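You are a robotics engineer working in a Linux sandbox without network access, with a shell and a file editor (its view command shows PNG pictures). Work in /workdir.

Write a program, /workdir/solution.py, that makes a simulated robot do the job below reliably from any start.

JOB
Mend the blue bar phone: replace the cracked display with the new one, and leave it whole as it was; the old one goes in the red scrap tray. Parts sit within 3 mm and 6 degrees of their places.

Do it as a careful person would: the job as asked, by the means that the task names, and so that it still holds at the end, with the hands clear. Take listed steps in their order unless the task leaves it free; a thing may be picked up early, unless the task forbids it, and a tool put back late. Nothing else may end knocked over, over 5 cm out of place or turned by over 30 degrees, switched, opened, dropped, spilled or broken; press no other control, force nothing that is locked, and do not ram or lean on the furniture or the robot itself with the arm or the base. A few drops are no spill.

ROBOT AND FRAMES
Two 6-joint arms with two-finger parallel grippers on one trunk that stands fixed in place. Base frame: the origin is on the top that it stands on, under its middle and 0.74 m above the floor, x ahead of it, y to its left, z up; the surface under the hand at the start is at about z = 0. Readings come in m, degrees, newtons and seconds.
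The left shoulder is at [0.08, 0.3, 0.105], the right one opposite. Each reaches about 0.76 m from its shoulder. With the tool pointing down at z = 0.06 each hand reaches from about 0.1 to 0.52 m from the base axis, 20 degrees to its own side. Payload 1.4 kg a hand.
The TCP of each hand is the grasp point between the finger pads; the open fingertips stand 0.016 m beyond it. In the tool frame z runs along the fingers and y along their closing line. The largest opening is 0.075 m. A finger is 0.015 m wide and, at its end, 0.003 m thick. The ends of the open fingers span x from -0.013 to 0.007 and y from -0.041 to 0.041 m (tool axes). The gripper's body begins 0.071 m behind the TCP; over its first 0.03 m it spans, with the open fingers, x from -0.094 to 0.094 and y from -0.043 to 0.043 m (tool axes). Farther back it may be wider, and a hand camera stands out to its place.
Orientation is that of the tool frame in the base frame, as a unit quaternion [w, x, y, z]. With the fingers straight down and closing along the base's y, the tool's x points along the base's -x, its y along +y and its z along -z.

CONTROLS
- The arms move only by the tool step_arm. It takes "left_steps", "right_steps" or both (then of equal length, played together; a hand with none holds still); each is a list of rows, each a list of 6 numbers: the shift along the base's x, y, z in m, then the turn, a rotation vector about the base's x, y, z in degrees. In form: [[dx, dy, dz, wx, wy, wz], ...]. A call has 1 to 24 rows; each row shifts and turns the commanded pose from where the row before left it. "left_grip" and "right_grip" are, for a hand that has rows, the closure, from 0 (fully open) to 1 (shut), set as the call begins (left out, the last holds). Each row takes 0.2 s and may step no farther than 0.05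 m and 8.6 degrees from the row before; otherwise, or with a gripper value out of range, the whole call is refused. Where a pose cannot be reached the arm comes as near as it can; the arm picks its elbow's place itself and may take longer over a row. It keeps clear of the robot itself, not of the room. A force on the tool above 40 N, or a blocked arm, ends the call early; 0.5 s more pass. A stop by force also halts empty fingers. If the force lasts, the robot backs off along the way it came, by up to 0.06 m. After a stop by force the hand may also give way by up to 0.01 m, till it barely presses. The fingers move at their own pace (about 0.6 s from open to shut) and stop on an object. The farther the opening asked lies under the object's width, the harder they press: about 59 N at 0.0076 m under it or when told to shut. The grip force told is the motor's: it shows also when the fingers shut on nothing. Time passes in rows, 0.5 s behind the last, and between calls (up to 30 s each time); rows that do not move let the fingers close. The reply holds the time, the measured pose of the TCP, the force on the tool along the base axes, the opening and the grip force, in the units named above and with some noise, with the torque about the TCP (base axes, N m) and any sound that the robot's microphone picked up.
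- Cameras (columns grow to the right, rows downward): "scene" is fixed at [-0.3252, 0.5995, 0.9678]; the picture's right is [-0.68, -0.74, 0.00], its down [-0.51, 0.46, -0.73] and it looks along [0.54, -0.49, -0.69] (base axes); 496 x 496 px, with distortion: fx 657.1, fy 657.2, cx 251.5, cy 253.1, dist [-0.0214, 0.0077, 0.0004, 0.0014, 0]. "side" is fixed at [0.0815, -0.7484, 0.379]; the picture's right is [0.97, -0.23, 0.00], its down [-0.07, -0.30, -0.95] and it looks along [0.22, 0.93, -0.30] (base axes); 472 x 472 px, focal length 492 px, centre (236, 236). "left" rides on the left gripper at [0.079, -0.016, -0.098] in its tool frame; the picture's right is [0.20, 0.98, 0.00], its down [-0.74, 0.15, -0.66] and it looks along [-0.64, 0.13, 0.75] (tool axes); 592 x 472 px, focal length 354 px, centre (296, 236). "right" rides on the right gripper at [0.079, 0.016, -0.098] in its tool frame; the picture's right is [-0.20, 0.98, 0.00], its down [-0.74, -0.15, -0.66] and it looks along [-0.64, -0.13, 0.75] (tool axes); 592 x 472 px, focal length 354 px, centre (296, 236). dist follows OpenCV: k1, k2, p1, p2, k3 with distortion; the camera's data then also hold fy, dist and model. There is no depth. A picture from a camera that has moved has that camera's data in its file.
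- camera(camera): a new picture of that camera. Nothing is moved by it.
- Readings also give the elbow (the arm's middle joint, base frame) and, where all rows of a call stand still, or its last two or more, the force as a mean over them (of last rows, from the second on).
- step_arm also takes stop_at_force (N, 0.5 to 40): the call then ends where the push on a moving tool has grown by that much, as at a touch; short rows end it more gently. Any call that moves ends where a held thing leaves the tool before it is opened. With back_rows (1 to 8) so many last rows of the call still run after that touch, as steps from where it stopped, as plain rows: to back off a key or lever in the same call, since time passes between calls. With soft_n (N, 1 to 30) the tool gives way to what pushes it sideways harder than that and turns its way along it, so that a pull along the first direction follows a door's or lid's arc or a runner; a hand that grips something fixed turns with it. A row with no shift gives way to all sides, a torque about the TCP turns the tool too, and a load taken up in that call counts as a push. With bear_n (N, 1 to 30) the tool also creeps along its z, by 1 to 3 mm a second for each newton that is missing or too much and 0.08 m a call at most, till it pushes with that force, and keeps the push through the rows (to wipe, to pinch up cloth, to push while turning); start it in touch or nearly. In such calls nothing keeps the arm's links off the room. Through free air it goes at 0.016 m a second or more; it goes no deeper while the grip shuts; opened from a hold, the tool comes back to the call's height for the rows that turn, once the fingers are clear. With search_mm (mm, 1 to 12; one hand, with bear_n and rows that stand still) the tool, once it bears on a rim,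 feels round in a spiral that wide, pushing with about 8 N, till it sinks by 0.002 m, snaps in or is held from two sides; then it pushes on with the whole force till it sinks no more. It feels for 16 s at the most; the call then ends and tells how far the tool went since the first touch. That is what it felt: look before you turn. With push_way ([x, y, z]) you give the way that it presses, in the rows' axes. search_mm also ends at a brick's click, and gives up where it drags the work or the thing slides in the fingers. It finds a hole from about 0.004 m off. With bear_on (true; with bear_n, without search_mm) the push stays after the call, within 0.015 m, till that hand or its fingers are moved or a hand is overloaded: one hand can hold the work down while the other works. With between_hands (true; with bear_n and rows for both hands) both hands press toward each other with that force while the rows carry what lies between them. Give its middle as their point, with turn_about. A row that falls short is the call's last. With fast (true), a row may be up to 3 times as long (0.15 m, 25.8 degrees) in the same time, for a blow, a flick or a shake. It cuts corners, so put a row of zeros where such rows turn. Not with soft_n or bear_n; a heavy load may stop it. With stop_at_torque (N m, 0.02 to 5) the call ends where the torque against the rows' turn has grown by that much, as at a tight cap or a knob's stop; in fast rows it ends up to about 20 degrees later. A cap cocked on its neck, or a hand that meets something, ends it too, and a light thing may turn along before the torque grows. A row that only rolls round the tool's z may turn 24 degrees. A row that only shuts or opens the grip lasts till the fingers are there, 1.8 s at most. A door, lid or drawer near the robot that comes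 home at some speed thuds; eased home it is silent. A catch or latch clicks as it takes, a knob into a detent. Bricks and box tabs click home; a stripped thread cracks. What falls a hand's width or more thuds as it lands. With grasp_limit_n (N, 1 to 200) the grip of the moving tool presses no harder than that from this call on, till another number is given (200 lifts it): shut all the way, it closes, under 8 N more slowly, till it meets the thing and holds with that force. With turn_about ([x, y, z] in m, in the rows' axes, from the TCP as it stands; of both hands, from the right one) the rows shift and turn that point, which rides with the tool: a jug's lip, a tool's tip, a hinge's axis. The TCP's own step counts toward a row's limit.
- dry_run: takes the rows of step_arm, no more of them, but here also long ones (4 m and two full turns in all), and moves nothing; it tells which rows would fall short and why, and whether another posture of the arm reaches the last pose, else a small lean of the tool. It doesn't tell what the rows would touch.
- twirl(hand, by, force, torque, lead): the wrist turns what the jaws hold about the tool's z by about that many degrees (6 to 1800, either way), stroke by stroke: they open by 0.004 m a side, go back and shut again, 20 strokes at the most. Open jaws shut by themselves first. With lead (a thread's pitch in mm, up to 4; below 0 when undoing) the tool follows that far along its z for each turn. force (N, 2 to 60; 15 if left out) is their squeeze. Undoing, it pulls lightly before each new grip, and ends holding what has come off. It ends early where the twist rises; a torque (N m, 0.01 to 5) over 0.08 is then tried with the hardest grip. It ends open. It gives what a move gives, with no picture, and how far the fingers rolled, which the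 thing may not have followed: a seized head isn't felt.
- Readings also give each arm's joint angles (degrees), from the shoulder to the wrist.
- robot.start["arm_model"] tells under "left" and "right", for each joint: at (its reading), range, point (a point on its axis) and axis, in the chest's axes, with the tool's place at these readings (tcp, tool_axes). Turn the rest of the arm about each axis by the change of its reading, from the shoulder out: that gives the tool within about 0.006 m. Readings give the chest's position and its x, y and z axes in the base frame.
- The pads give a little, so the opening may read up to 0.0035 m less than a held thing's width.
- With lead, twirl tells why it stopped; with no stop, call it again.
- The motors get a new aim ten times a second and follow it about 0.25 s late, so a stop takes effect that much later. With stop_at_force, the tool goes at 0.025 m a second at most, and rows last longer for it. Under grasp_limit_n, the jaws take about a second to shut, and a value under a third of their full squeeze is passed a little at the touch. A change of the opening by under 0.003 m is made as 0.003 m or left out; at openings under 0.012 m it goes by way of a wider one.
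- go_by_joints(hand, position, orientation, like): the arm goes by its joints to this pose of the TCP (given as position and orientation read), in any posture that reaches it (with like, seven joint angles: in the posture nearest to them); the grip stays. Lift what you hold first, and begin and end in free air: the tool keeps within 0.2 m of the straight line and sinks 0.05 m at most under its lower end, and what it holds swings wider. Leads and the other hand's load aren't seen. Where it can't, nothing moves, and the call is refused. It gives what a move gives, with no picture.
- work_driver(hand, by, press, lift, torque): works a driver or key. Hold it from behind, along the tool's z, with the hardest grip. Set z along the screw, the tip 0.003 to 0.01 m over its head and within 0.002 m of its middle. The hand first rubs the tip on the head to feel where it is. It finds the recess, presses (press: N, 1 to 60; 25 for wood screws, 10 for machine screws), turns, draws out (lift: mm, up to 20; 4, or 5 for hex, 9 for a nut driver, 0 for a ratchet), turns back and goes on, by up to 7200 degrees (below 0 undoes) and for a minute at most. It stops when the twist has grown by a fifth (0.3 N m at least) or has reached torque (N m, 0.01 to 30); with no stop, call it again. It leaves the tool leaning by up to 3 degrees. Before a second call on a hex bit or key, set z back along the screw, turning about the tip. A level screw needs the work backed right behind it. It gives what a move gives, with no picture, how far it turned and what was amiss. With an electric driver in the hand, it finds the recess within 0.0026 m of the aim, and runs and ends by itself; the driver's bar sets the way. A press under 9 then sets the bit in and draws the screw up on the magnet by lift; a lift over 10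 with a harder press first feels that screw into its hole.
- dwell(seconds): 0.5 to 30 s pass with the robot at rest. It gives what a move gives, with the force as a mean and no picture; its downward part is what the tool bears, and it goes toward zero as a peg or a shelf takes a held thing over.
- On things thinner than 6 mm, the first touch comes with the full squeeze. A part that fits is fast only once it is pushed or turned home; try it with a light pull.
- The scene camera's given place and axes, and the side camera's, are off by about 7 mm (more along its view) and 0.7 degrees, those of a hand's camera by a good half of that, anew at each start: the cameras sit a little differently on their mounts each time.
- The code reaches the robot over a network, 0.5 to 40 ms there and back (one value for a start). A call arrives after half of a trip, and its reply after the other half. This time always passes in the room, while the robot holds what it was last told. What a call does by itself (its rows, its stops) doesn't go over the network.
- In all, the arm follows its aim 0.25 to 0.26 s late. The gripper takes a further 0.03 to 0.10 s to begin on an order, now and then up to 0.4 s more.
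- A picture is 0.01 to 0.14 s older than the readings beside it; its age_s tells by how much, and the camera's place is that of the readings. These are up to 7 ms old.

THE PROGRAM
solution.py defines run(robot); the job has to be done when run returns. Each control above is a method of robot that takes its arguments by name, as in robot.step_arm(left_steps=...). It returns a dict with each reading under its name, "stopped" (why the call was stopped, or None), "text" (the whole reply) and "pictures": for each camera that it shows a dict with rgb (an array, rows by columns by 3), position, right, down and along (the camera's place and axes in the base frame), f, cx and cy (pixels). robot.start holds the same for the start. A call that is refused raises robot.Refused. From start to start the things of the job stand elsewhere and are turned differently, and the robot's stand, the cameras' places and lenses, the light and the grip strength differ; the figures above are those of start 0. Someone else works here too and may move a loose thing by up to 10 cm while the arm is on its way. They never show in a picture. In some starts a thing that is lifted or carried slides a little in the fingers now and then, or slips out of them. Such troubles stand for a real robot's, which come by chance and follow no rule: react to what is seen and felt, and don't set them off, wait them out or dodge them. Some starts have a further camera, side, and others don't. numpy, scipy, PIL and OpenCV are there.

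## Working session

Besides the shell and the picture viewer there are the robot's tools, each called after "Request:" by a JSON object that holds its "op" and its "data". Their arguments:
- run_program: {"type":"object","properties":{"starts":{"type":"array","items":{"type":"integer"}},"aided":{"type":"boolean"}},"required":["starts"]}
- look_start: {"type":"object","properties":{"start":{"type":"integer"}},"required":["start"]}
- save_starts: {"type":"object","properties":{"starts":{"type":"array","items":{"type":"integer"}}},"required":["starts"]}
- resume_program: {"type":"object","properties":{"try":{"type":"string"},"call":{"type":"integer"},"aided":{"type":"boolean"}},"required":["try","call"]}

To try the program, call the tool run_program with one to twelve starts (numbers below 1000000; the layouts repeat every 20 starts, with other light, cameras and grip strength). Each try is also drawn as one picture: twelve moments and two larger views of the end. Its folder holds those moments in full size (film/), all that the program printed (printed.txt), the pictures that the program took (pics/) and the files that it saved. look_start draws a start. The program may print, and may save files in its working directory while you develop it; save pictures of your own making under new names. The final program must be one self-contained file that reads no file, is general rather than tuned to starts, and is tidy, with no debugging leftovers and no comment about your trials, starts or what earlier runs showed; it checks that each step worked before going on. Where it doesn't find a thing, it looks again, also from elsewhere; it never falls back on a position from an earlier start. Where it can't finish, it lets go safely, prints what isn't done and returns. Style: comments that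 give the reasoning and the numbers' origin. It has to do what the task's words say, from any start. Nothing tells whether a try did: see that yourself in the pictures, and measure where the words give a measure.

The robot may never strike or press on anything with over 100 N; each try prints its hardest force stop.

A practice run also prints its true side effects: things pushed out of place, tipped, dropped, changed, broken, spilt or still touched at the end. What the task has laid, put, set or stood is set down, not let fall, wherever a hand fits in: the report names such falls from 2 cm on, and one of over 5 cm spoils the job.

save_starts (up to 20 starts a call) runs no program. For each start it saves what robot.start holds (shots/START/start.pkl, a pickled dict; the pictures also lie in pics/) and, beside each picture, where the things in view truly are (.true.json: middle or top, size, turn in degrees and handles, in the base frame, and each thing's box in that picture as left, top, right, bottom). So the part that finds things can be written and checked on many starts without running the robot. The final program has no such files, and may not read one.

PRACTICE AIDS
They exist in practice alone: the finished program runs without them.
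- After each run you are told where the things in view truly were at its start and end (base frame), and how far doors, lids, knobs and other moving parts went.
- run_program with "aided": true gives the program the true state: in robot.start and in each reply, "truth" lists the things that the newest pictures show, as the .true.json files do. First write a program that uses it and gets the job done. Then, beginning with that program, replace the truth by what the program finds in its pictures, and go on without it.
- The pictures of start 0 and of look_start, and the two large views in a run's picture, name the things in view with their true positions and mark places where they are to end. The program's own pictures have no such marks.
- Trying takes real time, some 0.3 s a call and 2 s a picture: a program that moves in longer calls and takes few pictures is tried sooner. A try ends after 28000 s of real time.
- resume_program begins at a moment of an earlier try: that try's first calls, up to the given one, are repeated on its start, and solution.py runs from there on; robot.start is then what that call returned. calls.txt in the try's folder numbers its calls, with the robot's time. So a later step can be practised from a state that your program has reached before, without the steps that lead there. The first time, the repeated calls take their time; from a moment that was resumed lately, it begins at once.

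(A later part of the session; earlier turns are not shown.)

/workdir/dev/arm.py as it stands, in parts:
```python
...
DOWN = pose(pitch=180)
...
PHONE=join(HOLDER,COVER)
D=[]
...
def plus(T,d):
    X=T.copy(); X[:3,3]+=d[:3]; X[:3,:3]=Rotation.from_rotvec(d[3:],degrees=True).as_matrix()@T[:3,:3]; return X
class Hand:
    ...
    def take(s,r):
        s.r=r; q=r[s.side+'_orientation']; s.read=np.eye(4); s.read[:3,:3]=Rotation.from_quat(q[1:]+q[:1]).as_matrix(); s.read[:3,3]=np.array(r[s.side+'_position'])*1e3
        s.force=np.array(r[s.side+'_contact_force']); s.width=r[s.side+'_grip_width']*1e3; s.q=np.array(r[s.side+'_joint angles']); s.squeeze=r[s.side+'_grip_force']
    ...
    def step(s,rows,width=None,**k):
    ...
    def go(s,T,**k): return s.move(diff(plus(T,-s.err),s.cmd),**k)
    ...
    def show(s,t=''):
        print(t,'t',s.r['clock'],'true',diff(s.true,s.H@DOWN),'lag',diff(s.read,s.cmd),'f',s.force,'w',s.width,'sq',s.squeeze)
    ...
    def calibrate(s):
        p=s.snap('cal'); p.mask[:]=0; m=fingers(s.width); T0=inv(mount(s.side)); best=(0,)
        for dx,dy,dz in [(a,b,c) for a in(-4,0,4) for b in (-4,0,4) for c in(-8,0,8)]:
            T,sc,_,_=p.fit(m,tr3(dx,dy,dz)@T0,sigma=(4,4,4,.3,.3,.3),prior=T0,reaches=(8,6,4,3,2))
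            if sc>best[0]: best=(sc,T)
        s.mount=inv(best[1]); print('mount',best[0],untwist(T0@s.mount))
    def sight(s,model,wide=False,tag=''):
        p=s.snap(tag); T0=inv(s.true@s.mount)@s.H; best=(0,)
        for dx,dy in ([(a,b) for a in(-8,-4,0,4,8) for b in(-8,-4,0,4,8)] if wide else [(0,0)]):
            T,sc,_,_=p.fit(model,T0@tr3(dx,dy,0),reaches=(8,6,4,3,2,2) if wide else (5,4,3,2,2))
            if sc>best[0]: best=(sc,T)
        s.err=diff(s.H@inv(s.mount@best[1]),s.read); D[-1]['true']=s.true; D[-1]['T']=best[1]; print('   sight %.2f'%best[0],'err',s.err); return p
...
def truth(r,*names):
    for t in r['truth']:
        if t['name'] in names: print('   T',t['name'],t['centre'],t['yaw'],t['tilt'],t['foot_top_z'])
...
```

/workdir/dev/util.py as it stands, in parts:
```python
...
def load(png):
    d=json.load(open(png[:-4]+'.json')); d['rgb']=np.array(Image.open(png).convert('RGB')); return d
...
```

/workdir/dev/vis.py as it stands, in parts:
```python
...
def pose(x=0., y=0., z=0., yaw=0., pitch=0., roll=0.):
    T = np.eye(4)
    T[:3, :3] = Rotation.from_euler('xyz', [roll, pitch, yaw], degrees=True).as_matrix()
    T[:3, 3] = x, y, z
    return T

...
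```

```bash
cd /workdir/dev; cat arm.py; cat e1.py; cat e2.py; cat util.py
```

```text
import pickle
from scipy.spatial.transform import Rotation
DOWN = pose(pitch=180)
FINGER = np.array([[5.0, 7.63, -11.06+.5], [5.6, 2.47, 15.48+.5], [4.58, 0, 15.59+.5], [-5.55, 0, 15.43+.5], [-23.92, 0, -4.6+.5]])
def mount(side):
    s=1 if side=='right' else -1
    T=np.eye(4); M=np.array([[-0.203*s,-0.7388,-0.6426],[0.9792,-0.153*s,-0.1335*s],[0,-0.6564,0.7544]]); u,_,v=np.linalg.svd(M); T[:3,:3]=u@v; T[:3,3]=78.6,16.4*s,-98.2; return T
def fingers(w):
    m=Model.__new__(Model); m.solids=(); P=[];Tn=[]
    for s in(1,-1):
        W=(FINGER+[0,w/2,0])*[1,s,1]
        for i,n in enumerate((16,3,8,14)):
            t=(np.arange(n)+1)/(n+1); P.append(W[i]+t[:,None]*(W[i+1]-W[i])); Tn.append(np.tile(unit(W[i+1]-W[i])*s,(n,1)))
    m.P=np.concatenate(P); m.tangent=np.concatenate(Tn); m.N=m.P*0; m.colour=np.tile(neg(LIGHT),(len(m.P),1)); m.side=np.zeros(len(m.P)); m.group=m.side; return m
def maskfingers(pic,mnt,w):
    for s in(1,-1):
        W=(np.r_[[[12,42,-42],[12,60,-50]][::-1],FINGER,[[-50,0,-45],[-20,30,-70]]]+[0,w/2,0])*[1,s,1]
        cv2.fillPoly(pic.mask,[pic.project(apply(inv(mnt),W)).round().astype(np.int32)],1)
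    pic.mask[420:]=1
    pic.mask=cv2.dilate(pic.mask,np.ones((7,7),np.uint8))
PLATE=(0,0,149.1,99.6,6.2); RAILS=[(0,b*34.75,59.1,10.9,2.3) for b in(1,-1)]; COVERB=(0,0,126,56,10.6)
HOLDER=Model('holder',[(PLATE,7.6,ANY,ALWAYS)]+[((a*66.26,b*42.17,5.9,5.9,2.95),9.1,LIGHT,ALWAYS) for a in(1,-1) for b in(1,-1)]+[(r,13.2,RED,FAR) for r in RAILS],[(COVERB,8,28.5)]+[(r,8,13.2) for r in RAILS])
COVER=Model('cover',[(COVERB,28.5,ANY,ALWAYS),((25.8,0,44.5,44.6,5.5),28.85,RED,ALWAYS),((25.8,0,37.9,38,3.25),28.85,neg(LIGHT),ALWAYS)])
def join(*ms):
    m=Model.__new__(Model)
    for k in('P','N','colour','side','group','tangent'): setattr(m,k,np.concatenate([getattr(x,k) for x in ms]))
    m.solids=[s for x in ms for s in x.solids]; return m
PHONE=join(HOLDER,COVER)
D=[]
def diff(A,B):
    return np.r_[A[:3,3]-B[:3,3],Rotation.from_matrix(A[:3,:3]@B[:3,:3].T).as_rotvec(degrees=True)]
def plus(T,d):
    X=T.copy(); X[:3,3]+=d[:3]; X[:3,:3]=Rotation.from_rotvec(d[3:],degrees=True).as_matrix()@T[:3,:3]; return X
class Hand:
    def __init__(s,robot,side):
        s.robot=robot; s.side=side; s.take(robot.start); s.cmd=s.read.copy(); s.err=np.zeros(6); s.mount=mount(side)
    def take(s,r):
        s.r=r; q=r[s.side+'_orientation']; s.read=np.eye(4); s.read[:3,:3]=Rotation.from_quat(q[1:]+q[:1]).as_matrix(); s.read[:3,3]=np.array(r[s.side+'_position'])*1e3
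        s.force=np.array(r[s.side+'_contact_force']); s.width=r[s.side+'_grip_width']*1e3; s.q=np.array(r[s.side+'_joint angles']); s.squeeze=r[s.side+'_grip_force']
    @property
    def true(s): return plus(s.read,s.err)
    def step(s,rows,width=None,**k):
        a={s.side+'_steps':[[float(v) for v in np.r_[r[:3]/1e3,r[3:]]] for r in np.array(rows,float)]}
        if width is not None: a[s.side+'_grip']=float(np.clip(1-width/75,0,1))
        r=s.robot.step_arm(**a,**k); s.take(r)
        for row in np.array(rows,float): s.cmd=plus(s.cmd,row)
        if r['stopped'] or 'out of reach' in r['text'] or 'short' in r['text']:
            print('   !!',(r['stopped'] or '')[:60],[l for l in r['text'].split('\n') if 'short' in l]); s.cmd=s.read.copy()
        ex=[l for l in r['text'].split('\n') if not l.startswith(('left_','right_','clock','chest','right joints','left joints','stopped in'))]
        if ex: print('   >>',ex)
        return r
    def move(s,d,ds=25,da=6,**k):
        n=int(max(1,np.ceil(np.linalg.norm(d[:3])/ds),np.ceil(np.linalg.norm(d[3:])/da)))
        rows=[np.array(d)/n]*n+[np.zeros(6)]
        for i in range(0,len(rows),24):
            r=s.step(rows[i:i+24],**k)
            if r['stopped']: break
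        return r
    def go(s,T,**k): return s.move(diff(plus(T,-s.err),s.cmd),**k)
    def trim(s,T,tol=.5,n=8):
        for i in range(n):
            d=diff(T,s.true)
            if np.linalg.norm(d[:2])<tol and abs(d[2])<2*tol and np.linalg.norm(d[3:])<.6: break
            s.step([d*.8])
        print('   trim',i,diff(T,s.true))
    def show(s,t=''):
        print(t,'t',s.r['clock'],'true',diff(s.true,s.H@DOWN),'lag',diff(s.read,s.cmd),'f',s.force,'w',s.width,'sq',s.squeeze)
    def snap(s,tag=''):
        r=s.robot.camera(camera=s.side); d=r['pictures'][s.side]; p=Picture(d); maskfingers(p,s.mount,s.width)
        D.append(dict(tag=tag,pic=d,read=s.read.copy(),cmd=s.cmd.copy(),true=s.true,mount=s.mount,width=s.width,q=s.q,force=s.force,truth=r.get('truth'),side=s.side)); return p
    def calibrate(s):
        p=s.snap('cal'); p.mask[:]=0; m=fingers(s.width); T0=inv(mount(s.side)); best=(0,)
        for dx,dy,dz in [(a,b,c) for a in(-4,0,4) for b in (-4,0,4) for c in(-8,0,8)]:
            T,sc,_,_=p.fit(m,tr3(dx,dy,dz)@T0,sigma=(4,4,4,.3,.3,.3),prior=T0,reaches=(8,6,4,3,2))
            if sc>best[0]: best=(sc,T)
        s.mount=inv(best[1]); print('mount',best[0],untwist(T0@s.mount))
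    def sight(s,model,wide=False,tag=''):
        p=s.snap(tag); T0=inv(s.true@s.mount)@s.H; best=(0,)
        for dx,dy in ([(a,b) for a in(-8,-4,0,4,8) for b in(-8,-4,0,4,8)] if wide else [(0,0)]):
            T,sc,_,_=p.fit(model,T0@tr3(dx,dy,0),reaches=(8,6,4,3,2,2) if wide else (5,4,3,2,2))
            if sc>best[0]: best=(sc,T)
        s.err=diff(s.H@inv(s.mount@best[1]),s.read); D[-1]['true']=s.true; D[-1]['T']=best[1]; print('   sight %.2f'%best[0],'err',s.err); return p
def tr3(x,y,z): return pose(x,y,z)
def truth(r,*names):
    for t in r['truth']:
        if t['name'] in names: print('   T',t['name'],t['centre'],t['yaw'],t['tilt'],t['foot_top_z'])
def dump(): pickle.dump(D,open('D.pkl','wb'))
np.set_printoptions(suppress=True,linewidth=200,precision=1)
def views(h,at,model,tag,x0=0,y0=0):
    for x,y,z,yaw,pit,rol in[(-25,0,70,0,0,0),(0,0,55,0,15,0),(-45,0,55,0,-20,0),(30,0,55,0,10,0),(0,-40,60,90,0,0),(0,-35,50,90,0,22),(0,35,60,-80,0,0),(-20,0,70,0,0,0)]:
        h.go(h.H@pose(x+x0,y+y0,z)@pose(pitch=pit,roll=rol)@pose(yaw=yaw)@DOWN)
        if model: h.sight(model,True,tag)
        else: h.snap(tag)
ALL=('blue front cover','rear housing','steel inner frame','number keypad','call key strip','earpiece','cracked display','new display')
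def run(robot):
    h=Hand(robot,'right'); h.H=H=pose(356,-130,0)
    at=lambda x,y,z:H@pose(x,y,z)@DOWN
    Z=[np.zeros(6)]
    h.go(at(-100,-70,60)); h.calibrate()
    h.go(at(-20,0,80)); h.sight(PHONE,True); h.show()
    h.go(at(0,0,55)); h.sight(PHONE)
    h.go(at(0,0,34),ds=8); h.sight(PHONE); h.trim(at(0,0,35),1); h.show('down')
    h.step(Z*3,width=0,grasp_limit_n=30); h.show('shut')
    h.move(np.array([0,0,30,0,0,0]),ds=4); h.sight(PHONE,tag='coverheld')
    h.go(at(-60,-100,60)); h.go(at(-60,-100,24))
    h.move(np.array([0,0,-15,0,0,0]),ds=1.5,stop_at_force=4); h.show('cover down')
    h.step(Z*3,width=70); h.move(np.array([0,0,40,0,0,0])); h.step(Z*2,width=75); h.snap('covertable'); truth(D[-1],*ALL)
    HOLDER.solids[0]=(COVERB,8,23)
    h.go(at(-10,0,55)); h.sight(HOLDER,True)
    h.go(at(-10,0,34.5),ds=8); h.sight(HOLDER); h.trim(at(-10,0,35),1); h.show('down')
    h.step(Z*3,width=0,grasp_limit_n=30); h.sight(HOLDER,tag='frameshut'); h.show('shut')
    h.move(np.array([0,0,25,0,0,0]),ds=4); h.snap('frameheld'); truth(D[-1],*ALL)
    h.go(at(-70,90,60),ds=15); h.go(at(-70,90,24),ds=10)
    h.move(np.array([0,0,-15,0,0,0]),ds=1.5,stop_at_force=4); h.show('frame down'); h.snap('frameheld')
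    h.step(Z*3,width=70); h.move(np.array([0,0,40,0,0,0])); h.step(Z*2,width=75); h.snap('frametable'); truth(D[-1],*ALL)
    HOLDER.solids[0]=(COVERB,8,16)
    views(h,at,HOLDER,'disp')
    h.go(at(24,0,55),width=56); h.sight(HOLDER)
    h.go(at(24,0,34),ds=8); h.sight(HOLDER); h.trim(at(24,0,34),1); h.sight(HOLDER); h.show('down')
    h.step(Z*3,width=0,grasp_limit_n=20); h.sight(HOLDER,tag='dshut'); h.show('shut')
    for i in range(4):
        r=h.move(np.array([0,0,3,0,0,0])); h.sight(HOLDER,tag='dlift'); h.show('lift'); truth(D[-1],'cracked display')
    h.move(np.array([0,0,20,0,0,0]))
    h.go(at(60,-90,60),ds=15); h.go(at(60,-90,24),ds=10)
    h.move(np.array([0,0,-15,0,0,0]),ds=1.5,stop_at_force=4); h.show('disp down'); h.snap('dheld')
    h.step(Z*3,width=60); h.move(np.array([0,0,40,0,0,0])); h.step(Z*2,width=75); h.snap('dtable'); truth(D[-1],*ALL)
    views(h,at,HOLDER,'empty')
    dump()
def run(robot):
    h=Hand(robot,'right'); h.H=H=pose(300,-130,0); rng=np.random.default_rng(0)
    Z=np.zeros(6); L=[]
    def rec(t): L.append((t,h.cmd.copy(),h.read.copy(),h.q.copy(),h.force.copy(),h.r['clock']))
    T0=pose(330,-200,80)@DOWN
    h.go(T0)
    v=lambda x,y,z:np.array([x,y,z,0,0,0.])
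    for k in range(10):
        h.step([v(0,0,5)]*2); h.step([v(0,0,-5)]*2+[Z]); rec('down10')
        if k<3:
            h.step([Z]*5); rec('rest'); 
    for k in range(10):
        h.step([v(0,0,5)]*2); h.step([v(0,0,-1)]*10+[Z]); rec('slow10')
    for k in range(10):
        h.step([v(0,0,5)]*2); h.step([v(0,0,-10)]+[Z]); rec('fast10')
    for k in range(10):
        h.step([v(0,0,5)]*2); h.step([v(0,0,-5)]*2+[Z])
        a=np.array([0,4,-3.2,2.5,-1.9,1.4,-1,.6,-.3,0]); h.step([v(1,1,1)*d for d in np.diff(a)]+[Z]); rec('dither')
    for k in range(30):
        d=rng.normal(size=3)*1.0; h.step([v(*d)]); rec('rand')
    for k in range(12): h.step([v(0,0,-.7)]); rec('creep')
    for k in range(8): h.step([Z]); rec('zero')
    pickle.dump((L,robot.start['arm_model']),open('L.pkl','wb'))
import numpy as np, json, cv2, pickle, glob, os, sys
from PIL import Image
from scipy.spatial.transform import Rotation as Rot
np.set_printoptions(suppress=True,linewidth=200,precision=2)
def load(png):
    d=json.load(open(png[:-4]+'.json')); d['rgb']=np.array(Image.open(png).convert('RGB')); return d
def camT(d):
    T=np.eye(4); M=np.array([d['right'],d['down'],d['along']]).T; u,_,v=np.linalg.svd(M); T[:3,:3]=u@v; T[:3,3]=np.array(d['position'])*1e3; return T
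def proj(d,Tco,P):
    Q=P@Tco[:3,:3].T+Tco[:3,3]; return Q[...,:2]/Q[...,2:]*d['f']+[d['cx'],d['cy']]
def rect(d,Tco,z,xr=(-95,95),yr=(-60,60),s=8,grid=True):
    xs=np.arange(xr[0],xr[1],1/s); ys=np.arange(yr[1],yr[0],-1/s); X,Y=np.meshgrid(xs,ys)
    uv=proj(d,Tco,np.dstack([X,Y,X*0+z])).astype(np.float32)
    im=cv2.remap(d['rgb'],uv[...,0],uv[...,1],cv2.INTER_CUBIC)
    if grid:
        for x in range(int(np.ceil(xr[0]/10))*10,int(xr[1]),10):
            u=int((x-xr[0])*s); im[::6,u]=(255,255,0); cv2.putText(im,str(x),(u+2,12),0,0.4,(255,255,0))
        for y in range(int(np.floor(yr[1]/10))*10,int(yr[0]),-10):
            v=int((yr[1]-y)*s); im[v,::6]=(255,255,0); cv2.putText(im,str(y),(2,v+12),0,0.4,(255,255,0))
    return im
def save(f,im): Image.fromarray(im).save(f)
def tr(x,y,z):
    T=np.eye(4); T[:3,3]=x,y,z; return T
inv=np.linalg.inv
```

```bash
cd /workdir/dev; cat > l1.py <<'E'
from util import *
def diff(A,B): return np.r_[A[:3,3]-B[:3,3],Rot.from_matrix(A[:3,:3]@B[:3,:3].T).as_rotvec(degrees=True)]
np.set_printoptions(precision=1)
for r in('009_start0','009_start3'):
    L,am=pickle.load(open(f'../runs/{r}/L.pkl','rb'))
    print(r)
    for tag in('down10','rest','slow10','fast10','dither'):
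        d=np.array([diff(l[2],l[1]) for l in L if l[0]==tag]); print(tag,d.mean(0),d.std(0))
    c0=L[0][1]
    if r.endswith('0'):
      for l in L:
        if l[0] in('rand','creep','zero'): print(l[0],diff(l[1],c0)[:3],diff(l[2],c0),l[3],l[4],l[5])
print(am['right'])
E
python l1.py
```

```text
009_start0
down10 [-0.4  0.2  1.5  0.3  0.1  0.2] [0.5 0.3 1.  0.1 0.1 0.1]
rest [-0.9  0.   0.2  0.2  0.2  0.2] [0.2 0.2 0.4 0.  0.1 0.1]
slow10 [-0.2  0.3  1.9  0.3  0.1  0.1] [0.3 0.3 0.4 0.  0.1 0.1]
fast10 [-0.4  0.6  1.8  0.3 -0.   0.2] [0.4 0.2 0.5 0.  0.1 0.1]
dither [-0.4  0.7 -0.3  0.2  0.2  0.2] [0.4 0.3 0.4 0.1 0.1 0.1]
rand [ 0.1 -0.1  0.6] [-0.6  0.4 -1.   0.1  0.2  0.2] [ 17.7  13.4   0.  100.1  66.6  89.8  17.5] [ 0.8  0.5 -0.2] 130.1
rand [ 0.2 -0.7  1. ] [-0.9  0.  -0.9  0.1  0.2  0.2] [ 17.6  13.4   0.  100.   66.7  89.8  17.4] [ 0.1  0.1 -0.4] 130.9
rand [1.5 0.3 0.3] [-0.6  0.6 -0.8  0.1  0.2  0.2] [ 17.7  13.5   0.  100.   66.7  89.8  17.5] [0.7 0.3 0.7] 131.6
rand [ 0.3 -0.3  0.3] [-0.6  0.5 -0.7  0.1  0.2  0.2] [ 17.7  13.4   0.  100.   66.7  89.8  17.4] [ 0.1  0.1 -0.1] 132.3
rand [-2.1 -0.6 -0.9] [-1.2  0.1 -1.4  0.1  0.2  0.2] [ 17.7  13.3   0.  100.3  66.6  89.8  17.4] [0.6 0.  0.2] 133.1
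rand [-2.8 -1.1 -1.2] [-3.4  0.3 -2.3  0.1  0.3  0.3] [ 17.9  13.1   0.  100.8  66.5  89.8  17.5] [-0.7 -0.7 -0.7] 133.8
rand [-2.4 -0.1 -1.4] [-3.5  0.1 -2.3  0.1  0.5  0.3] [ 17.8  13.1   0.  100.8  66.5  89.8  17.6] [-0.5 -0.5 -0.1] 134.6
rand [-1.  -0.7 -1. ] [-3.2 -0.1 -2.1  0.1  0.5  0.2] [ 17.7  13.1   0.  100.8  66.5  89.8  17.5] [-0.5 -1.  -0.6] 135.3
rand [-0.1 -0.6 -1.7] [-1.9 -0.4 -1.5  0.1  0.2  0.1] [ 17.6  13.1   0.  100.5  66.5  89.8  17.5] [-1.2 -1.2 -0.5] 136.1
rand [-1.  -1.1 -1.5] [-1.9 -0.3 -1.5  0.1  0.2  0.1] [ 17.7  13.1   0.  100.5  66.5  89.8  17.5] [ 0.3  0.2 -0.2] 136.8
rand [-2.  -1.3 -1.7] [-2.1 -0.2 -1.5  0.1  0.2  0.1] [ 17.7  13.1   0.  100.6  66.5  89.8  17.5] [1.8 0.6 0.6] 137.6
rand [-1.5 -1.1 -1.3] [-2.1 -0.3 -1.5  0.1  0.2  0.1] [ 17.7  13.1   0.  100.6  66.5  89.8  17.5] [0.9 0.7 0. ] 138.3
rand [-2.2 -1.2 -0.5] [-2.7 -0.2 -1.3  0.1  0.3  0.1] [ 17.7  13.1   0.  100.6  66.6  89.8  17.5] [-0.6 -0.5 -1.1] 139.1
rand [-0.7 -2.5  1. ] [-1.8 -0.8 -1.1  0.1  0.3  0.2] [ 17.5  13.1   0.  100.5  66.6  89.8  17.4] [-0.5  0.3 -1.2] 139.8
rand [ 0.7 -1.7  1.2] [-0.1 -0.4  1.2  0.2 -0.1  0.2] [17.5 13.1  0.  99.9 66.9 89.8 17.4] [-0.4 -0.1  0.2] 140.5
rand [ 0.4 -0.2  3.2] [-0.2  0.1  2.4  0.2  0.   0.2] [17.6 13.1  0.  99.6 67.2 89.8 17.4] [-0.6 -0.2 -0.7] 141.3
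rand [2.2 1.1 3.6] [ 1.8  1.9  3.5  0.2 -0.1  0.3] [17.8 13.6  0.  98.8 67.5 89.8 17.5] [-3.7 -0.5 -1.8] 142.0
rand [1.  1.1 4.2] [1.4 1.7 3.8 0.2 0.  0.3] [17.8 13.5  0.  98.8 67.6 89.8 17.5] [ 0.1 -1.2 -0.4] 142.8
rand [-0.3  1.5  4.6] [1.3 1.8 3.9 0.2 0.  0.2] [17.8 13.5  0.  98.8 67.6 89.8 17.6] [1.4 0.2 0.8] 143.5
rand [0.4 0.3 4. ] [1.4 1.4 3.9 0.2 0.  0.2] [17.8 13.5  0.  98.8 67.6 89.8 17.6] [ 0.4 -1.5  0.5] 144.3
rand [-0.1 -0.9  5.7] [0.4 0.  5.  0.1 0.1 0.1] [17.6 13.3  0.  98.8 68.  89.8 17.5] [ 0.5  0.6 -0.5] 145.0
rand [-0.6 -0.6  5.5] [-0.1  0.5  5.1  0.2  0.   0.1] [17.7 13.1  0.  99.  67.8 89.8 17.6] [ 2.7 -0.2  0.3] 145.8
rand [1.  0.8 6.1] [-0.1  0.8  4.9  0.2  0.1  0.2] [17.7 13.2  0.  99.  67.9 89.8 17.6] [-0.9  1.  -1.2] 146.5
rand [-1.2  0.8  6.8] [-0.4  1.3  5.1  0.2  0.   0.3] [17.8 13.1  0.  99.  67.8 89.8 17.6] [2.8 0.4 1. ] 147.2
rand [-0.2  0.2  8.6] [-1.3  0.2  5.9  0.1  0.2  0.1] [17.7 13.2  0.  98.8 68.3 89.8 17.5] [-0.7 -1.  -0.2] 148.0
rand [-1.5 -0.5  9.5] [-2.2  0.7  7.5  0.1  0.3  0.3] [17.8 13.   0.  98.7 68.6 89.8 17.6] [ 0.5  0.4 -1.2] 148.7
rand [-1.4  1.5  9.7] [-1.8  1.   7.2  0.1  0.2  0.2] [17.8 13.   0.  98.7 68.5 89.8 17.7] [ 0.5  0.1 -0.9] 149.5
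rand [-2.1  1.2  8.6] [-1.8  1.   7.2  0.1  0.2  0.2] [17.9 13.   0.  98.7 68.5 89.8 17.7] [-0.5  1.4  0.2] 150.2
rand [-3.4  1.8  9.2] [-2.3  1.8  8.6  0.2  0.1  0.2] [18.  12.7  0.  98.8 68.5 89.8 17.8] [ 0.7 -1.   0.3] 151.0
rand [-2.1  1.  10.9] [-2.8  1.7  9.4  0.1  0.3  0.2] [18.  12.7  0.  98.5 69.  89.8 17.8] [-2.2 -0.4 -1.1] 151.7
creep [-2.1  1.  10.2] [-2.5  1.1  9.7  0.1  0.2  0.1] [17.9 12.7  0.  98.6 68.9 89.8 17.8] [ 0.3  0.6 -0.4] 152.4
creep [-2.1  1.   9.5] [-2.5  1.1  9.7  0.1  0.2  0.1] [17.9 12.7  0.  98.6 68.9 89.8 17.8] [-0.2  0.7 -0.2] 153.2
creep [-2.1  1.   8.8] [-2.4  1.4  9.6  0.1  0.2  0.2] [18.  12.7  0.  98.6 68.8 89.8 17.8] [0.3 0.4 0. ] 153.9
creep [-2.1  1.   8.1] [-2.3  1.7  9.   0.2  0.1  0.2] [18.  12.7  0.  98.6 68.7 89.8 17.8] [ 0.1  0.1 -0.1] 154.7
creep [-2.1  1.   7.4] [-1.9  1.6  7.8  0.2  0.   0.2] [18.  12.7  0.  98.8 68.4 89.8 17.8] [0.4 1.1 0.9] 155.4
creep [-2.1  1.   6.7] [-2.   1.5  7.9  0.2  0.   0.2] [17.9 12.7  0.  98.8 68.4 89.8 17.8] [0.7 0.4 0.3] 156.2
creep [-2.1  1.   6. ] [-2.5  1.1  6.6  0.1  0.2  0.1] [17.9 12.7  0.  99.2 68.2 89.8 17.8] [0.4 0.  0.6] 156.9
creep [-2.1  1.   5.3] [-2.2  0.9  6.5  0.1  0.1  0.1] [17.9 12.7  0.  99.2 68.2 89.8 17.8] [1.  0.6 0.3] 157.7
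creep [-2.1  1.   4.6] [-2.1  1.2  6.   0.2  0.   0.1] [17.9 12.7  0.  99.3 67.9 89.8 17.8] [-0.3  0.2  0.7] 158.4
creep [-2.1  1.   3.9] [-2.1  1.2  5.9  0.2  0.   0.1] [17.9 12.7  0.  99.3 67.9 89.8 17.8] [0.2 0.  0.7] 159.1
creep [-2.1  1.   3.2] [-1.9  1.1  5.3  0.2  0.   0.1] [17.9 12.7  0.  99.5 67.8 89.8 17.8] [-0.1  0.2  0.7] 159.9
creep [-2.1  1.   2.5] [-1.8  0.2  4.7  0.2  0.   0. ] [17.8 12.7  0.  99.6 67.6 89.8 17.7] [3.4 1.1 1.8] 160.6
zero [-2.1  1.   2.5] [-2.4  1.   3.9  0.2  0.1  0.1] [17.9 12.7  0.  99.8 67.4 89.8 17.8] [-0.8 -0.2 -0.1] 161.4
zero [-2.1  1.   2.5] [-2.5  1.   3.9  0.2  0.1  0.1] [17.9 12.7  0.  99.8 67.4 89.8 17.8] [-0.7  0.5 -0.3] 162.1
zero [-2.1  1.   2.5] [-2.5  1.   3.8  0.2  0.1  0.1] [17.9 12.7  0.  99.8 67.4 89.8 17.8] [0.  0.  0.1] 162.9
zero [-2.1  1.   2.5] [-2.5  1.   3.8  0.2  0.1  0.1] [17.9 12.7  0.  99.8 67.4 89.8 17.8] [ 1.4 -0.1  0.7] 163.6
zero [-2.1  1.   2.5] [-2.5  1.   3.8  0.2  0.1  0.1] [17.9 12.7  0.  99.8 67.4 89.8 17.8] [-0.3 -0.5  0.6] 164.3
zero [-2.1  1.   2.5] [-2.5  1.   3.8  0.2  0.1  0.1] [17.9 12.7  0.  99.8 67.4 89.8 17.8] [ 0.7 -0.4  0.4] 165.1
zero [-2.1  1.   2.5] [-2.5  1.   3.8  0.2  0.1  0.1] [17.9 12.7  0.  99.8 67.4 89.8 17.8] [-0.4 -0.1  0.6] 165.8
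zero [-2.1  1.   2.5] [-2.5  1.   3.8  0.1  0.1  0.1] [17.9 12.7  0.  99.8 67.4 89.8 17.8] [0.1 0.6 1.1] 166.6
009_start3
down10 [ 0.1  0.1  1.   0.4  0.1 -0.1] [0.4 0.5 0.7 0.  0.1 0. ]
rest [ 0.1  0.1  0.7  0.3  0.2 -0.1] [0.6 0.1 0.8 0.  0.1 0.1]
slow10 [ 0.2  0.4  1.8  0.4 -0.1 -0.1] [0.2 0.2 0.4 0.  0.1 0. ]
fast10 [ 0.1  0.4  1.6  0.4 -0.1 -0.1] [0.4 0.2 0.3 0.1 0.1 0.1]
dither [-0.3  0.2  0.1  0.3  0.2 -0. ] [0.3 0.2 0.4 0.1 0.1 0.1]
{'at': [0.38, 26.67, 0.0, 73.49, 81.88, 89.7, 0.24], 'range': [[-148.0, 173.0], [-88.0, 118.0], [0.0, 0.0], [2.0, 175.0], [-88.0, 88.0], [2.0, 178.0], [-118.0, 118.0]], 'point': [[0.06, -0.3, -0.0409], [0.08, -0.2998, 0.0], [0.08, -0.2998, 0.0], [0.1985, -0.2991, 0.236], [0.4502, -0.2974, 0.2518], [0.4871, -0.2972, 0.1764], [0.4463, -0.2973, 0.1426]], 'axis': [[0.0, 0.0, 1.0], [-0.0066, 1.0, 0.0], [0.0, 0.0, 0.0], [-0.0066, 1.0, 0.0], [-0.0066, 1.0, 0.0], [-0.9994, -0.0066, 0.0355], [-0.0355, 0.005, -0.9994]], 'slides': [False, False, False, False, False, False, False], 'tcp': [0.3977, -0.2967, 0.0132], 'tool_axes': [[-0.9994, -0.0023, 0.0355], [-0.0021, 1.0, 0.0051], [-0.0355, 0.005, -0.9994]]}
```

```bash
cd /workdir/dev; cat > e3.py <<'E'
Z=[np.zeros(6)]
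v=lambda x,y,z,a=0:np.array([x,y,z,0,0,a*1.])
def heard(r): return [l[7:] for l in r['text'].split('\n') if l.startswith('heard')]
def raw(h,rows,**k):
    a={h.side+'_steps':[[float(v) for v in np.r_[r[:3]/1e3,r[3:]]] for r in np.array(rows,float)]}
    r=h.robot.step_arm(**a,**k); h.take(r)
    for row in np.array(rows,float): h.cmd=plus(h.cmd,row)
    if r['stopped']: print('STOP',r['stopped'][:80]); h.cmd=h.read.copy()
    return r
def dither(h):
    a=np.array([0,3.2,-2.5,1.9,-1.4,1,-.6,.3,0]); raw(h,[v(1,1,1)*d for d in np.diff(a)]+Z)
def trials(h,name,offs,up,deep):
    R0=h.read.copy(); print('==',name,'lag',diff(h.read,h.cmd),'f',h.force,'w',h.width)
    r=raw(h,[v(0,0,(up+4)/6)]*6+Z); print('lift',heard(r),diff(h.read,R0),h.force)
    for o in offs:
        T=plus(R0,v(o[0],o[1],up,o[2])); raw(h,[diff(T,h.cmd)]+Z); dither(h)
        print('off',o,'above',diff(h.read,R0))
        r=raw(h,[v(0,0,-1)]*up+Z); print('   0',heard(r),diff(h.read,R0),h.force)
        for k in range(deep):
            r=raw(h,[v(0,0,-1)]*3+Z); print('  ',3*k+3,heard(r),diff(h.read,R0),h.force)
            if heard(r) or h.force[2]>28: break
        t=h.robot.camera(camera=h.side); truth(t,name)
        r=raw(h,[diff(plus(T,v(0,0,4)),h.cmd)/6]*6+Z); print('   up',heard(r),h.width)
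    return R0
def run(robot):
    h=Hand(robot,'right'); h.H=H=pose(356,-130,0)
    at=lambda x,y,z:H@pose(x,y,z)@DOWN
    h.go(at(-100,-70,60)); h.calibrate()
    h.go(at(-20,0,80)); h.sight(PHONE,True); h.show()
    h.go(at(0,0,55)); h.sight(PHONE)
    h.go(at(0,0,35),ds=8); dither(h); h.sight(PHONE); h.go(at(0,0,35)); dither(h); h.sight(PHONE); h.show('down'); truth(D[-1],*ALL)
    h.step(Z*3,width=0,grasp_limit_n=30); h.show('shut')
    trials(h,'blue front cover',[(0,0,0),(1,0,0),(2,0,0),(3,0,0),(0,1,0),(0,2,0),(0,3,0),(0,0,2),(0,0,0)],14,5)
E
cat vis.py arm.py e3.py > ../solution.py
```

```text
(no output)
```

Request:
{"op": "run_program", "data": {"starts": [0], "aided": true}}

```text
start 0: the program crashed; ended at 14 s after 12 calls; force stops 0; side effects: none; picture: runs/010_start0/film.png
truly, at the start (base frame, m): new display middle [0.388, 0.01, 0.003], turned 46.0 degrees; call key strip middle [0.35, -0.13, 0.026], turned -90.0 degrees; number keypad middle [0.32, -0.13, 0.026], turned -90.0 degrees; rear housing middle [0.356, -0.13, 0.014], turned -90.0 degrees; steel inner frame middle [0.356, -0.13, 0.02], turned -90.0 degrees; blue front cover middle [0.356, -0.13, 0.023], turned -90.0 degrees; cracked display middle [0.38, -0.13, 0.019], turned -90.0 degrees; scrap tray top [0.218, 0.088, 0.004], turned -115.0 degrees; gold phone body middle [0.296, -0.53, 0.004], turned -90.0 degrees; red scrap tray middle [0.218, 0.088, 0.01], turned -115.0 degrees; red pressure plate middle [0.451, -0.57, 0.017], turned 0.0 degrees; screen press leaflet middle [0.619, -0.545, 0.133], turned -90.0 degrees; bar phone leaflet middle [0.617, 0.025, 0.133], turned -89.0 degrees; new white screen middle [0.296, -0.62, 0.015], turned -90.0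 degrees; screen rest middle [0.296, -0.62, 0.007], turned -90.0 degrees
truly, at the end (base frame, m): new display middle [0.388, 0.01, 0.003], turned 46.0 degrees; earpiece middle [0.408, -0.13, 0.025], turned -90.0 degrees; call key strip middle [0.35, -0.13, 0.026], turned -90.0 degrees; number keypad middle [0.32, -0.13, 0.026], turned -90.0 degrees; rear housing middle [0.356, -0.13, 0.014], turned -90.0 degrees; steel inner frame middle [0.356, -0.13, 0.02], turned -90.0 degrees; blue front cover middle [0.356, -0.13, 0.023], turned -90.0 degrees; cracked display middle [0.38, -0.13, 0.019], turned -90.0 degrees; scrap tray top [0.218, 0.088, 0.004], turned -115.0 degrees; red scrap tray middle [0.218, 0.088, 0.01], turned -115.0 degrees; bar phone leaflet middle [0.617, 0.025, 0.133], turned -89.0 degrees; gold phone body middle [0.296, -0.53, 0.004], turned -90.0 degrees
mount 0.7439024390243902 [-0.7 -1.9  9.3  0.1 -0.1 -0.5]
   sight 0.99 err [-1.7 -0.9  1.5  1.6  0.9 -1.7]
 t 4.4 true [-22.1  -1.4  79.9   2.    0.7  -1.8] lag [-0.4 -0.5 -1.6  0.5 -0.1 -0.1] f [-1.4 -1.2 -1.1] w 74.89999999999999 sq 0.0
   sight 0.96 err [-2.8 -0.6  1.1  1.6  0.9 -1.5]
   sight 0.94 err [-2.9 -0.6  1.   1.6  0.6 -1.5]
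   sight 0.93 err [-2.7 -0.5  0.6  1.5  0.7 -1.5]
down t 13.7 true [-0.1  1.5 35.1  0.1  0.2  0.3] lag [-0.3  1.4  0.5  0.2  0.1  0.3] f [-0.5 -0.6 -1.1] w 74.89999999999999 sq 0.0
Traceback (most recent call last):
  File "solution.py", line 265, in run
    h.go(at(0,0,35),ds=8); dither(h); h.sight(PHONE); h.go(at(0,0,35)); dither(h); h.sight(PHONE); h.show('down'); truth(D[-1],*ALL)
                                                                                                                                ^^^
NameError: name 'ALL' is not defined. Did you mean: 'all'?
```

```bash
cd /workdir/dev; echo "ALL=('blue front cover','rear housing','steel inner frame','number keypad','call key strip','earpiece','cracked display','new display')" >> arm.py; cat vis.py arm.py e3.py > ../solution.py
```

```text
(no output)
```

Request:
{"op": "run_program", "data": {"starts": [0], "aided": true}}

```text
start 0: the program ran to its end; ended at 157 s after 104 calls; force stops 0; side effects: bar cover is still touched; picture: runs/011_start0/film.png
truly, at the start (base frame, m): new display middle [0.388, 0.01, 0.003], turned 46.0 degrees; call key strip middle [0.35, -0.13, 0.026], turned -90.0 degrees; number keypad middle [0.32, -0.13, 0.026], turned -90.0 degrees; rear housing middle [0.356, -0.13, 0.014], turned -90.0 degrees; steel inner frame middle [0.356, -0.13, 0.02], turned -90.0 degrees; blue front cover middle [0.356, -0.13, 0.023], turned -90.0 degrees; cracked display middle [0.38, -0.13, 0.019], turned -90.0 degrees; scrap tray top [0.218, 0.088, 0.004], turned -115.0 degrees; gold phone body middle [0.296, -0.53, 0.004], turned -90.0 degrees; red scrap tray middle [0.218, 0.088, 0.01], turned -115.0 degrees; red pressure plate middle [0.451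, -0.57, 0.017], turned 0.0 degrees; screen press leaflet middle [0.619, -0.545, 0.133], turned -90.0 degrees; bar phone leaflet middle [0.617, 0.025, 0.133], turned -89.0 degrees; new white screen middle [0.296, -0.62, 0.015], turned -90.0 degrees; screen rest middle [0.296, -0.62, 0.007], turned -90.0 degrees
truly, at the end (base frame, m): new display middle [0.388, 0.01, 0.003], turned 46.0 degrees; earpiece middle [0.408, -0.13, 0.025], turned -90.0 degrees; call key strip middle [0.35, -0.13, 0.026], turned -90.0 degrees; number keypad middle [0.32, -0.13, 0.026], turned -90.0 degrees; rear housing middle [0.356, -0.13, 0.014], turned -90.0 degrees; steel inner frame middle [0.356, -0.13, 0.02], turned -90.0 degrees; blue front cover middle [0.355, -0.13, 0.041], turned -90.0 degrees; cracked display middle [0.38, -0.13, 0.019], turned -90.0 degrees; scrap tray top [0.218, 0.088, 0.004], turned -115.0 degrees; red scrap tray middle [0.218, 0.088, 0.01], turned -115.0 degrees; bar phone leaflet middle [0.617, 0.025, 0.133], turned -89.0 degrees; gold phone body middle [0.296, -0.53, 0.004], turned -90.0 degrees
 T blue front cover [0.359, -0.129, 0.025] -90.0 3 [0.016, 0.035]
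   up [] 55.599999999999994
off (0, 1, 0) above [-1.   0.8 12.4 -0.1  0.3 -0. ]
   0 [] [ 0.1  1.8  7.7  0.1 -0.1  0. ] [1.1 0.4 5. ]
   3 [] [ 0.   1.7  5.6  0.2 -0.3  0. ] [ 0.1 -0.9  4.2]
   6 [] [-0.3  2.2  5.5  0.2 -0.3  0.1] [ 0.  -0.1  5.5]
   9 [] [-0.2  2.   5.3  0.2 -0.3  0.1] [0.6 0.4 8.5]
   12 [] [ 0.   1.8  5.2  0.2 -0.3  0. ] [ 1.8 -0.2 11.1]
   15 [] [-0.1  1.8  5.2  0.2 -0.3  0. ] [ 2.4  0.8 11.8]
   T blue front cover [0.356, -0.129, 0.029] -90.0 0 [0.023, 0.035]
   up [] 55.599999999999994
off (0, 2, 0) above [-0.6  1.7 13.1 -0.1  0.2  0.1]
   0 [] [ 0.8  2.9  5.9  0.2 -0.2  0.1] [0.1 0.7 3.9]
   3 [] [ 0.9  2.9  5.8  0.2 -0.2  0.1] [ 0.  -0.7  4.2]
   6 [] [ 0.9  2.8  5.6  0.2 -0.3  0. ] [1.  0.8 6.4]
   9 [] [ 0.8  2.9  5.5  0.2 -0.3  0.1] [2.5 1.8 8.9]
   12 [] [ 0.8  3.   5.4  0.2 -0.5  0. ] [1.8 1.5 9.7]
   15 [] [ 0.8  2.6  5.   0.5 -0.7  0. ] [ 1.2  0.  10.9]
   T blue front cover [0.357, -0.128, 0.029] -90.0 0 [0.022, 0.035]
   up [] 55.599999999999994
off (0, 3, 0) above [-0.2  2.7 13.7 -0.1  0.2 -0. ]
   0 [] [ 1.2  3.8  5.9  0.1 -0.2  0. ] [ 0.5 -0.5  4. ]
   3 [] [ 1.1  3.9  5.5  0.2 -0.3  0. ] [1.3 0.2 4.2]
   6 [] [ 1.   4.   5.4  0.2 -0.5  0. ] [1.2 0.2 7. ]
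   9 [] [ 1.   3.8  5.4  0.5 -0.7  0. ] [1.7 1.4 6.9]
   12 [] [ 1.2  4.2  5.4  0.5 -0.7  0. ] [2.2 0.8 8.9]
   15 [] [ 1.3  4.   5.2  0.5 -0.8  0. ] [ 1.6  1.4 10.2]
   T blue front cover [0.358, -0.127, 0.029] -90.0 0 [0.023, 0.035]
   up [] 55.599999999999994
off (0, 0, 2) above [-0.3  0.6 13.  -0.1  0.4  1.9]
   0 [] [ 0.6  0.5  6.1 -0.  -0.1  2. ] [0.  0.9 4. ]
   3 [] [ 0.5  0.7  5.8 -0.  -0.1  2. ] [1.7 0.8 4.3]
   6 [] [ 0.2  0.9  5.6  0.2 -0.4  2. ] [1.2 0.3 6.6]
   9 [] [ 0.   1.   5.3  0.3 -0.4  2. ] [ 2.3 -0.2  7.7]
   12 [] [-0.2  1.3  5.1  0.3 -0.4  2.1] [ 2.4  0.7 10.5]
   15 [] [ 0.1  0.8  5.   0.5 -0.5  2. ] [ 2.3  1.6 11.4]
   T blue front cover [0.356, -0.129, 0.029] -88.0 0 [0.022, 0.035]
   up [] 55.599999999999994
off (0, 0, 0) above [-0.9  0.4 13.2 -0.   0.2  0.1]
   0 [] [ 0.5  0.8  5.9  0.2 -0.1  0. ] [0.8 0.5 4. ]
   3 [] [ 0.3  0.9  5.6  0.3 -0.3  0. ] [2.4 0.9 4.3]
   6 [] [ 0.3  0.9  5.5  0.3 -0.3  0. ] [1.7 1.1 6. ]
   9 [] [ 0.4  0.9  5.4  0.3 -0.3  0. ] [2.2 0.7 8.1]
   12 [] [ 0.4  1.1  5.3  0.3 -0.3  0. ] [2.7 1.7 9.6]
   15 [] [ 0.4  1.   5.1  0.6 -0.8  0.1] [ 1.2  1.6 11.6]
   T blue front cover [0.356, -0.129, 0.029] -90.0 0 [0.022, 0.035]
   up [] 55.599999999999994
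```

```bash
cd /workdir; cat runs/011_start0/printed.txt | head -60
```

```text
mount 0.7439024390243902 [-0.7 -1.9  9.3  0.1 -0.1 -0.5]
   sight 0.99 err [-1.7 -0.9  1.5  1.6  0.8 -1.7]
 t 4.4 true [-22.1  -1.6  80.    2.1   0.7  -1.8] lag [-0.4 -0.7 -1.5  0.5 -0.1 -0.1] f [-1.3 -1.1 -1.1] w 74.89999999999999 sq 0.0
   sight 0.96 err [-2.8 -0.6  1.   1.5  0.7 -1.6]
   sight 0.92 err [-2.8 -0.8  0.8  1.5  0.7 -1.6]
   sight 0.94 err [-2.6 -1.   0.7  1.5  0.8 -1.6]
down t 13.6 true [-0.2  1.4 34.6  0.   0.3  0.2] lag [-0.4  1.6 -0.3 -0.   0.3  0.1] f [-0.7 -0.2 -0.8] w 74.89999999999999 sq 0.1
   T new display [0.388, 0.01, 0.003] 46.0 0 [0.0, 0.006]
   T earpiece [0.408, -0.13, 0.025] -90.0 0 [0.023, 0.027]
   T call key strip [0.35, -0.13, 0.026] -90.0 0 [0.023, 0.029]
   T number keypad [0.32, -0.13, 0.026] -90.0 0 [0.023, 0.029]
   T rear housing [0.356, -0.13, 0.014] -90.0 0 [0.008, 0.019]
   T steel inner frame [0.356, -0.13, 0.02] -90.0 0 [0.016, 0.024]
   T blue front cover [0.356, -0.13, 0.023] -90.0 0 [0.016, 0.029]
   T cracked display [0.38, -0.13, 0.019] -90.0 0 [0.016, 0.022]
shut t 15.6 true [ 0.3 -0.2 34.4 -0.2  0.2  0.2] lag [ 0.1 -0.  -0.5 -0.2  0.2  0.1] f [ 1.   0.3 -0.8] w 55.599999999999994 sq 27.8
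== blue front cover lag [ 0.1 -0.  -0.5 -0.2  0.2  0.1] f [ 1.   0.3 -0.8] w 55.599999999999994
lift ['pop'] [-0.5 -0.6 15.4  0.   0.   0. ] [0.7 0.1 1.2]
off (0, 0, 0) above [-0.5  0.4 13.3 -0.1  0.2  0.1]
   0 [] [ 0.   0.4  2.7 -0.1 -0.  -0. ] [ 0.1  0.1 -0.3]
   3 [] [ 0.5  0.   1.  -0.1 -0.  -0. ] [ 1.4 -0.7  1.7]
   6 [] [ 0.4  0.3  0.8 -0.1 -0.  -0. ] [ 0.9 -0.2  4.6]
   9 [] [ 0.4  0.4  0.6 -0.1 -0.  -0. ] [1.6 0.6 6.8]
   12 [] [ 0.2  0.5  0.5  0.1 -0.3  0.1] [ 0.9 -0.1  7.5]
   15 [] [ 0.1  0.6  0.4  0.1 -0.3  0. ] [0.7 0.  8.7]
   T blue front cover [0.356, -0.13, 0.024] -90.0 0 [0.017, 0.03]
   up [] 55.599999999999994
off (1, 0, 0) above [ 0.6  0.6 13.3 -0.2  0.1 -0. ]
   0 [] [ 1.5  0.9  6.2  0.  -0.1  0. ] [1.3 0.5 3.7]
   3 [] [ 1.4  1.1  5.8  0.1 -0.3  0.1] [1.8 0.8 5.4]
   6 [] [ 1.5  1.1  5.7  0.1 -0.3  0.1] [1.8 1.2 7.2]
   9 [] [ 1.2  0.9  5.7  0.1 -0.3  0. ] [ 3.3  1.3 10.3]
   12 [] [ 1.2  0.9  5.6  0.2 -0.6  0. ] [2.2 1.  9.6]
   15 [] [ 1.3  0.7  5.4  0.2 -0.7  0. ] [ 2.3  1.  11.4]
   T blue front cover [0.358, -0.129, 0.029] -90.0 0 [0.023, 0.035]
   up [] 55.599999999999994
off (2, 0, 0) above [ 2.   0.6 13.6 -0.1  0.1  0.1]
   0 [] [ 2.6  0.6  5.3  0.  -0.1  0. ] [0.6 0.7 1.7]
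   3 [] [ 2.6  0.6  3.4  0.1 -0.2  0. ] [2.6 0.8 3.2]
   6 [] [ 2.7  0.8  2.   0.1 -0.3  0. ] [1.5 1.2 3.6]
   9 [] [ 2.8  0.7  1.8  0.1 -0.3  0. ] [1.8 1.2 5.7]
   12 [] [ 2.7  0.9  1.6  0.1 -0.3  0.1] [2.1 2.2 9.2]
   15 [] [ 2.6  1.   1.6  0.1 -0.5  0.1] [ 2.9  1.5 10.8]
   T blue front cover [0.359, -0.129, 0.025] -90.0 3 [0.016, 0.035]
   up [] 55.599999999999994
off (3, 0, 0) above [ 2.9  0.9 12.7 -0.   0.2  0.1]
   0 [] [3.1 1.1 3.  0.1 0.  0.1] [ 0.  -0.4 -0.1]
   3 [] [3.2 0.9 2.5 0.1 0.  0.1] [1.2 0.5 2.8]
   6 [] [3.1 0.7 2.  0.1 0.  0.1] [1.4 0.7 5.8]
   9 [] [ 3.1  0.7  1.9  0.2 -0.2  0.1] [ 1.9 -0.3  6.7]
   12 [] [ 3.1  0.7  1.7  0.2 -0.2  0.1] [2.1 0.5 9.1]
   15 [] [ 3.   1.   1.6  0.2 -0.2  0.1] [2.  1.1 9.1]
   T blue front cover [0.359, -0.129, 0.025] -90.0 3 [0.016, 0.035]
   up [] 55.599999999999994
off (0, 1, 0) above [-1.   0.8 12.4 -0.1  0.3 -0. ]
   0 [] [ 0.1  1.8  7.7  0.1 -0.1  0. ] [1.1 0.4 5. ]
   3 [] [ 0.   1.7  5.6  0.2 -0.3  0. ] [ 0.1 -0.9  4.2]
   6 [] [-0.3  2.2  5.5  0.2 -0.3  0.1] [ 0.  -0.1  5.5]
   9 [] [-0.2  2.   5.3  0.2 -0.3  0.1] [0.6 0.4 8.5]
   12 [] [ 0.   1.8  5.2  0.2 -0.3  0. ] [ 1.8 -0.2 11.1]
```

```bash
cd /workdir/dev; cat > e4.py <<'E'
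Z=[np.zeros(6)]
v=lambda x,y,z,a=0:np.array([x,y,z,0,0,a*1.])
def heard(r): return [l[7:] for l in r['text'].split('\n') if l.startswith('heard')]
def extra(r): return [l for l in r['text'].split('\n') if not l.startswith(('left_','right_','clock','chest','right joints','left joints','stopped in'))]
def raw(h,rows,**k):
    a={h.side+'_steps':[[float(v) for v in np.r_[r[:3]/1e3,r[3:]]] for r in np.array(rows,float)]}
    r=h.robot.step_arm(**a,**k); h.take(r)
    for row in np.array(rows,float): h.cmd=plus(h.cmd,row)
    if r['stopped']: print('STOP',r['stopped'][:80]); h.cmd=h.read.copy()
    return r
def dither(h):
    a=np.array([0,3.2,-2.5,1.9,-1.4,1,-.6,.3,0]); raw(h,[v(1,1,1)*d for d in np.diff(a)]+Z)
def resync(h):
    dither(h); h.cmd=h.read.copy()
def trials(h,name,offs,up,mode,force=15):
    R0=h.read.copy(); print('==',name,mode,'lag',diff(h.read,h.cmd),'f',h.force,'w',h.width)
    r=raw(h,[v(0,0,(up+4)/6)]*6+Z); print('lift',heard(r),diff(h.read,R0),h.force)
    for o in offs:
        T=plus(R0,v(o[0],o[1],up,o[2])); raw(h,[diff(T,h.cmd)]+Z); dither(h)
        print('off',o,'above',diff(h.read,R0))
        r=raw(h,[v(0,0,-1)]*(up-3)+Z); print('   0',heard(r),diff(h.read,R0),h.force)
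        if mode=='search':
            t0=h.r['clock']; r=raw(h,Z*3,bear_n=force,search_mm=4); print('   s',extra(r),diff(h.read,R0),h.force,h.r['clock']-t0)
        t=h.robot.camera(camera=h.side); truth(t,name)
        r=raw(h,[v(0,0,3)]*12+Z); print('   up',heard(r),h.width,diff(h.read,R0),h.force); resync(h)
    return R0
def run(robot):
    h=Hand(robot,'right'); h.H=H=pose(356,-130,0)
    at=lambda x,y,z:H@pose(x,y,z)@DOWN
    h.go(at(-100,-70,60)); h.calibrate()
    h.go(at(-20,0,80)); h.sight(PHONE,True)
    h.go(at(0,0,55)); h.sight(PHONE)
    h.go(at(0,0,35),ds=8); dither(h); h.sight(PHONE); h.go(at(0,0,35)); dither(h); h.sight(PHONE); h.show('down')
    h.step(Z*3,width=0,grasp_limit_n=30); h.show('shut')
    trials(h,'blue front cover',[(0,0,0),(0,1.5,0),(0,-2,0),(1.5,0,0),(-1.5,1,0),(0,0,1),(0,0,2)],14,'search')
E
cat vis.py arm.py e4.py > ../solution.py
```

```text
(no output)
```

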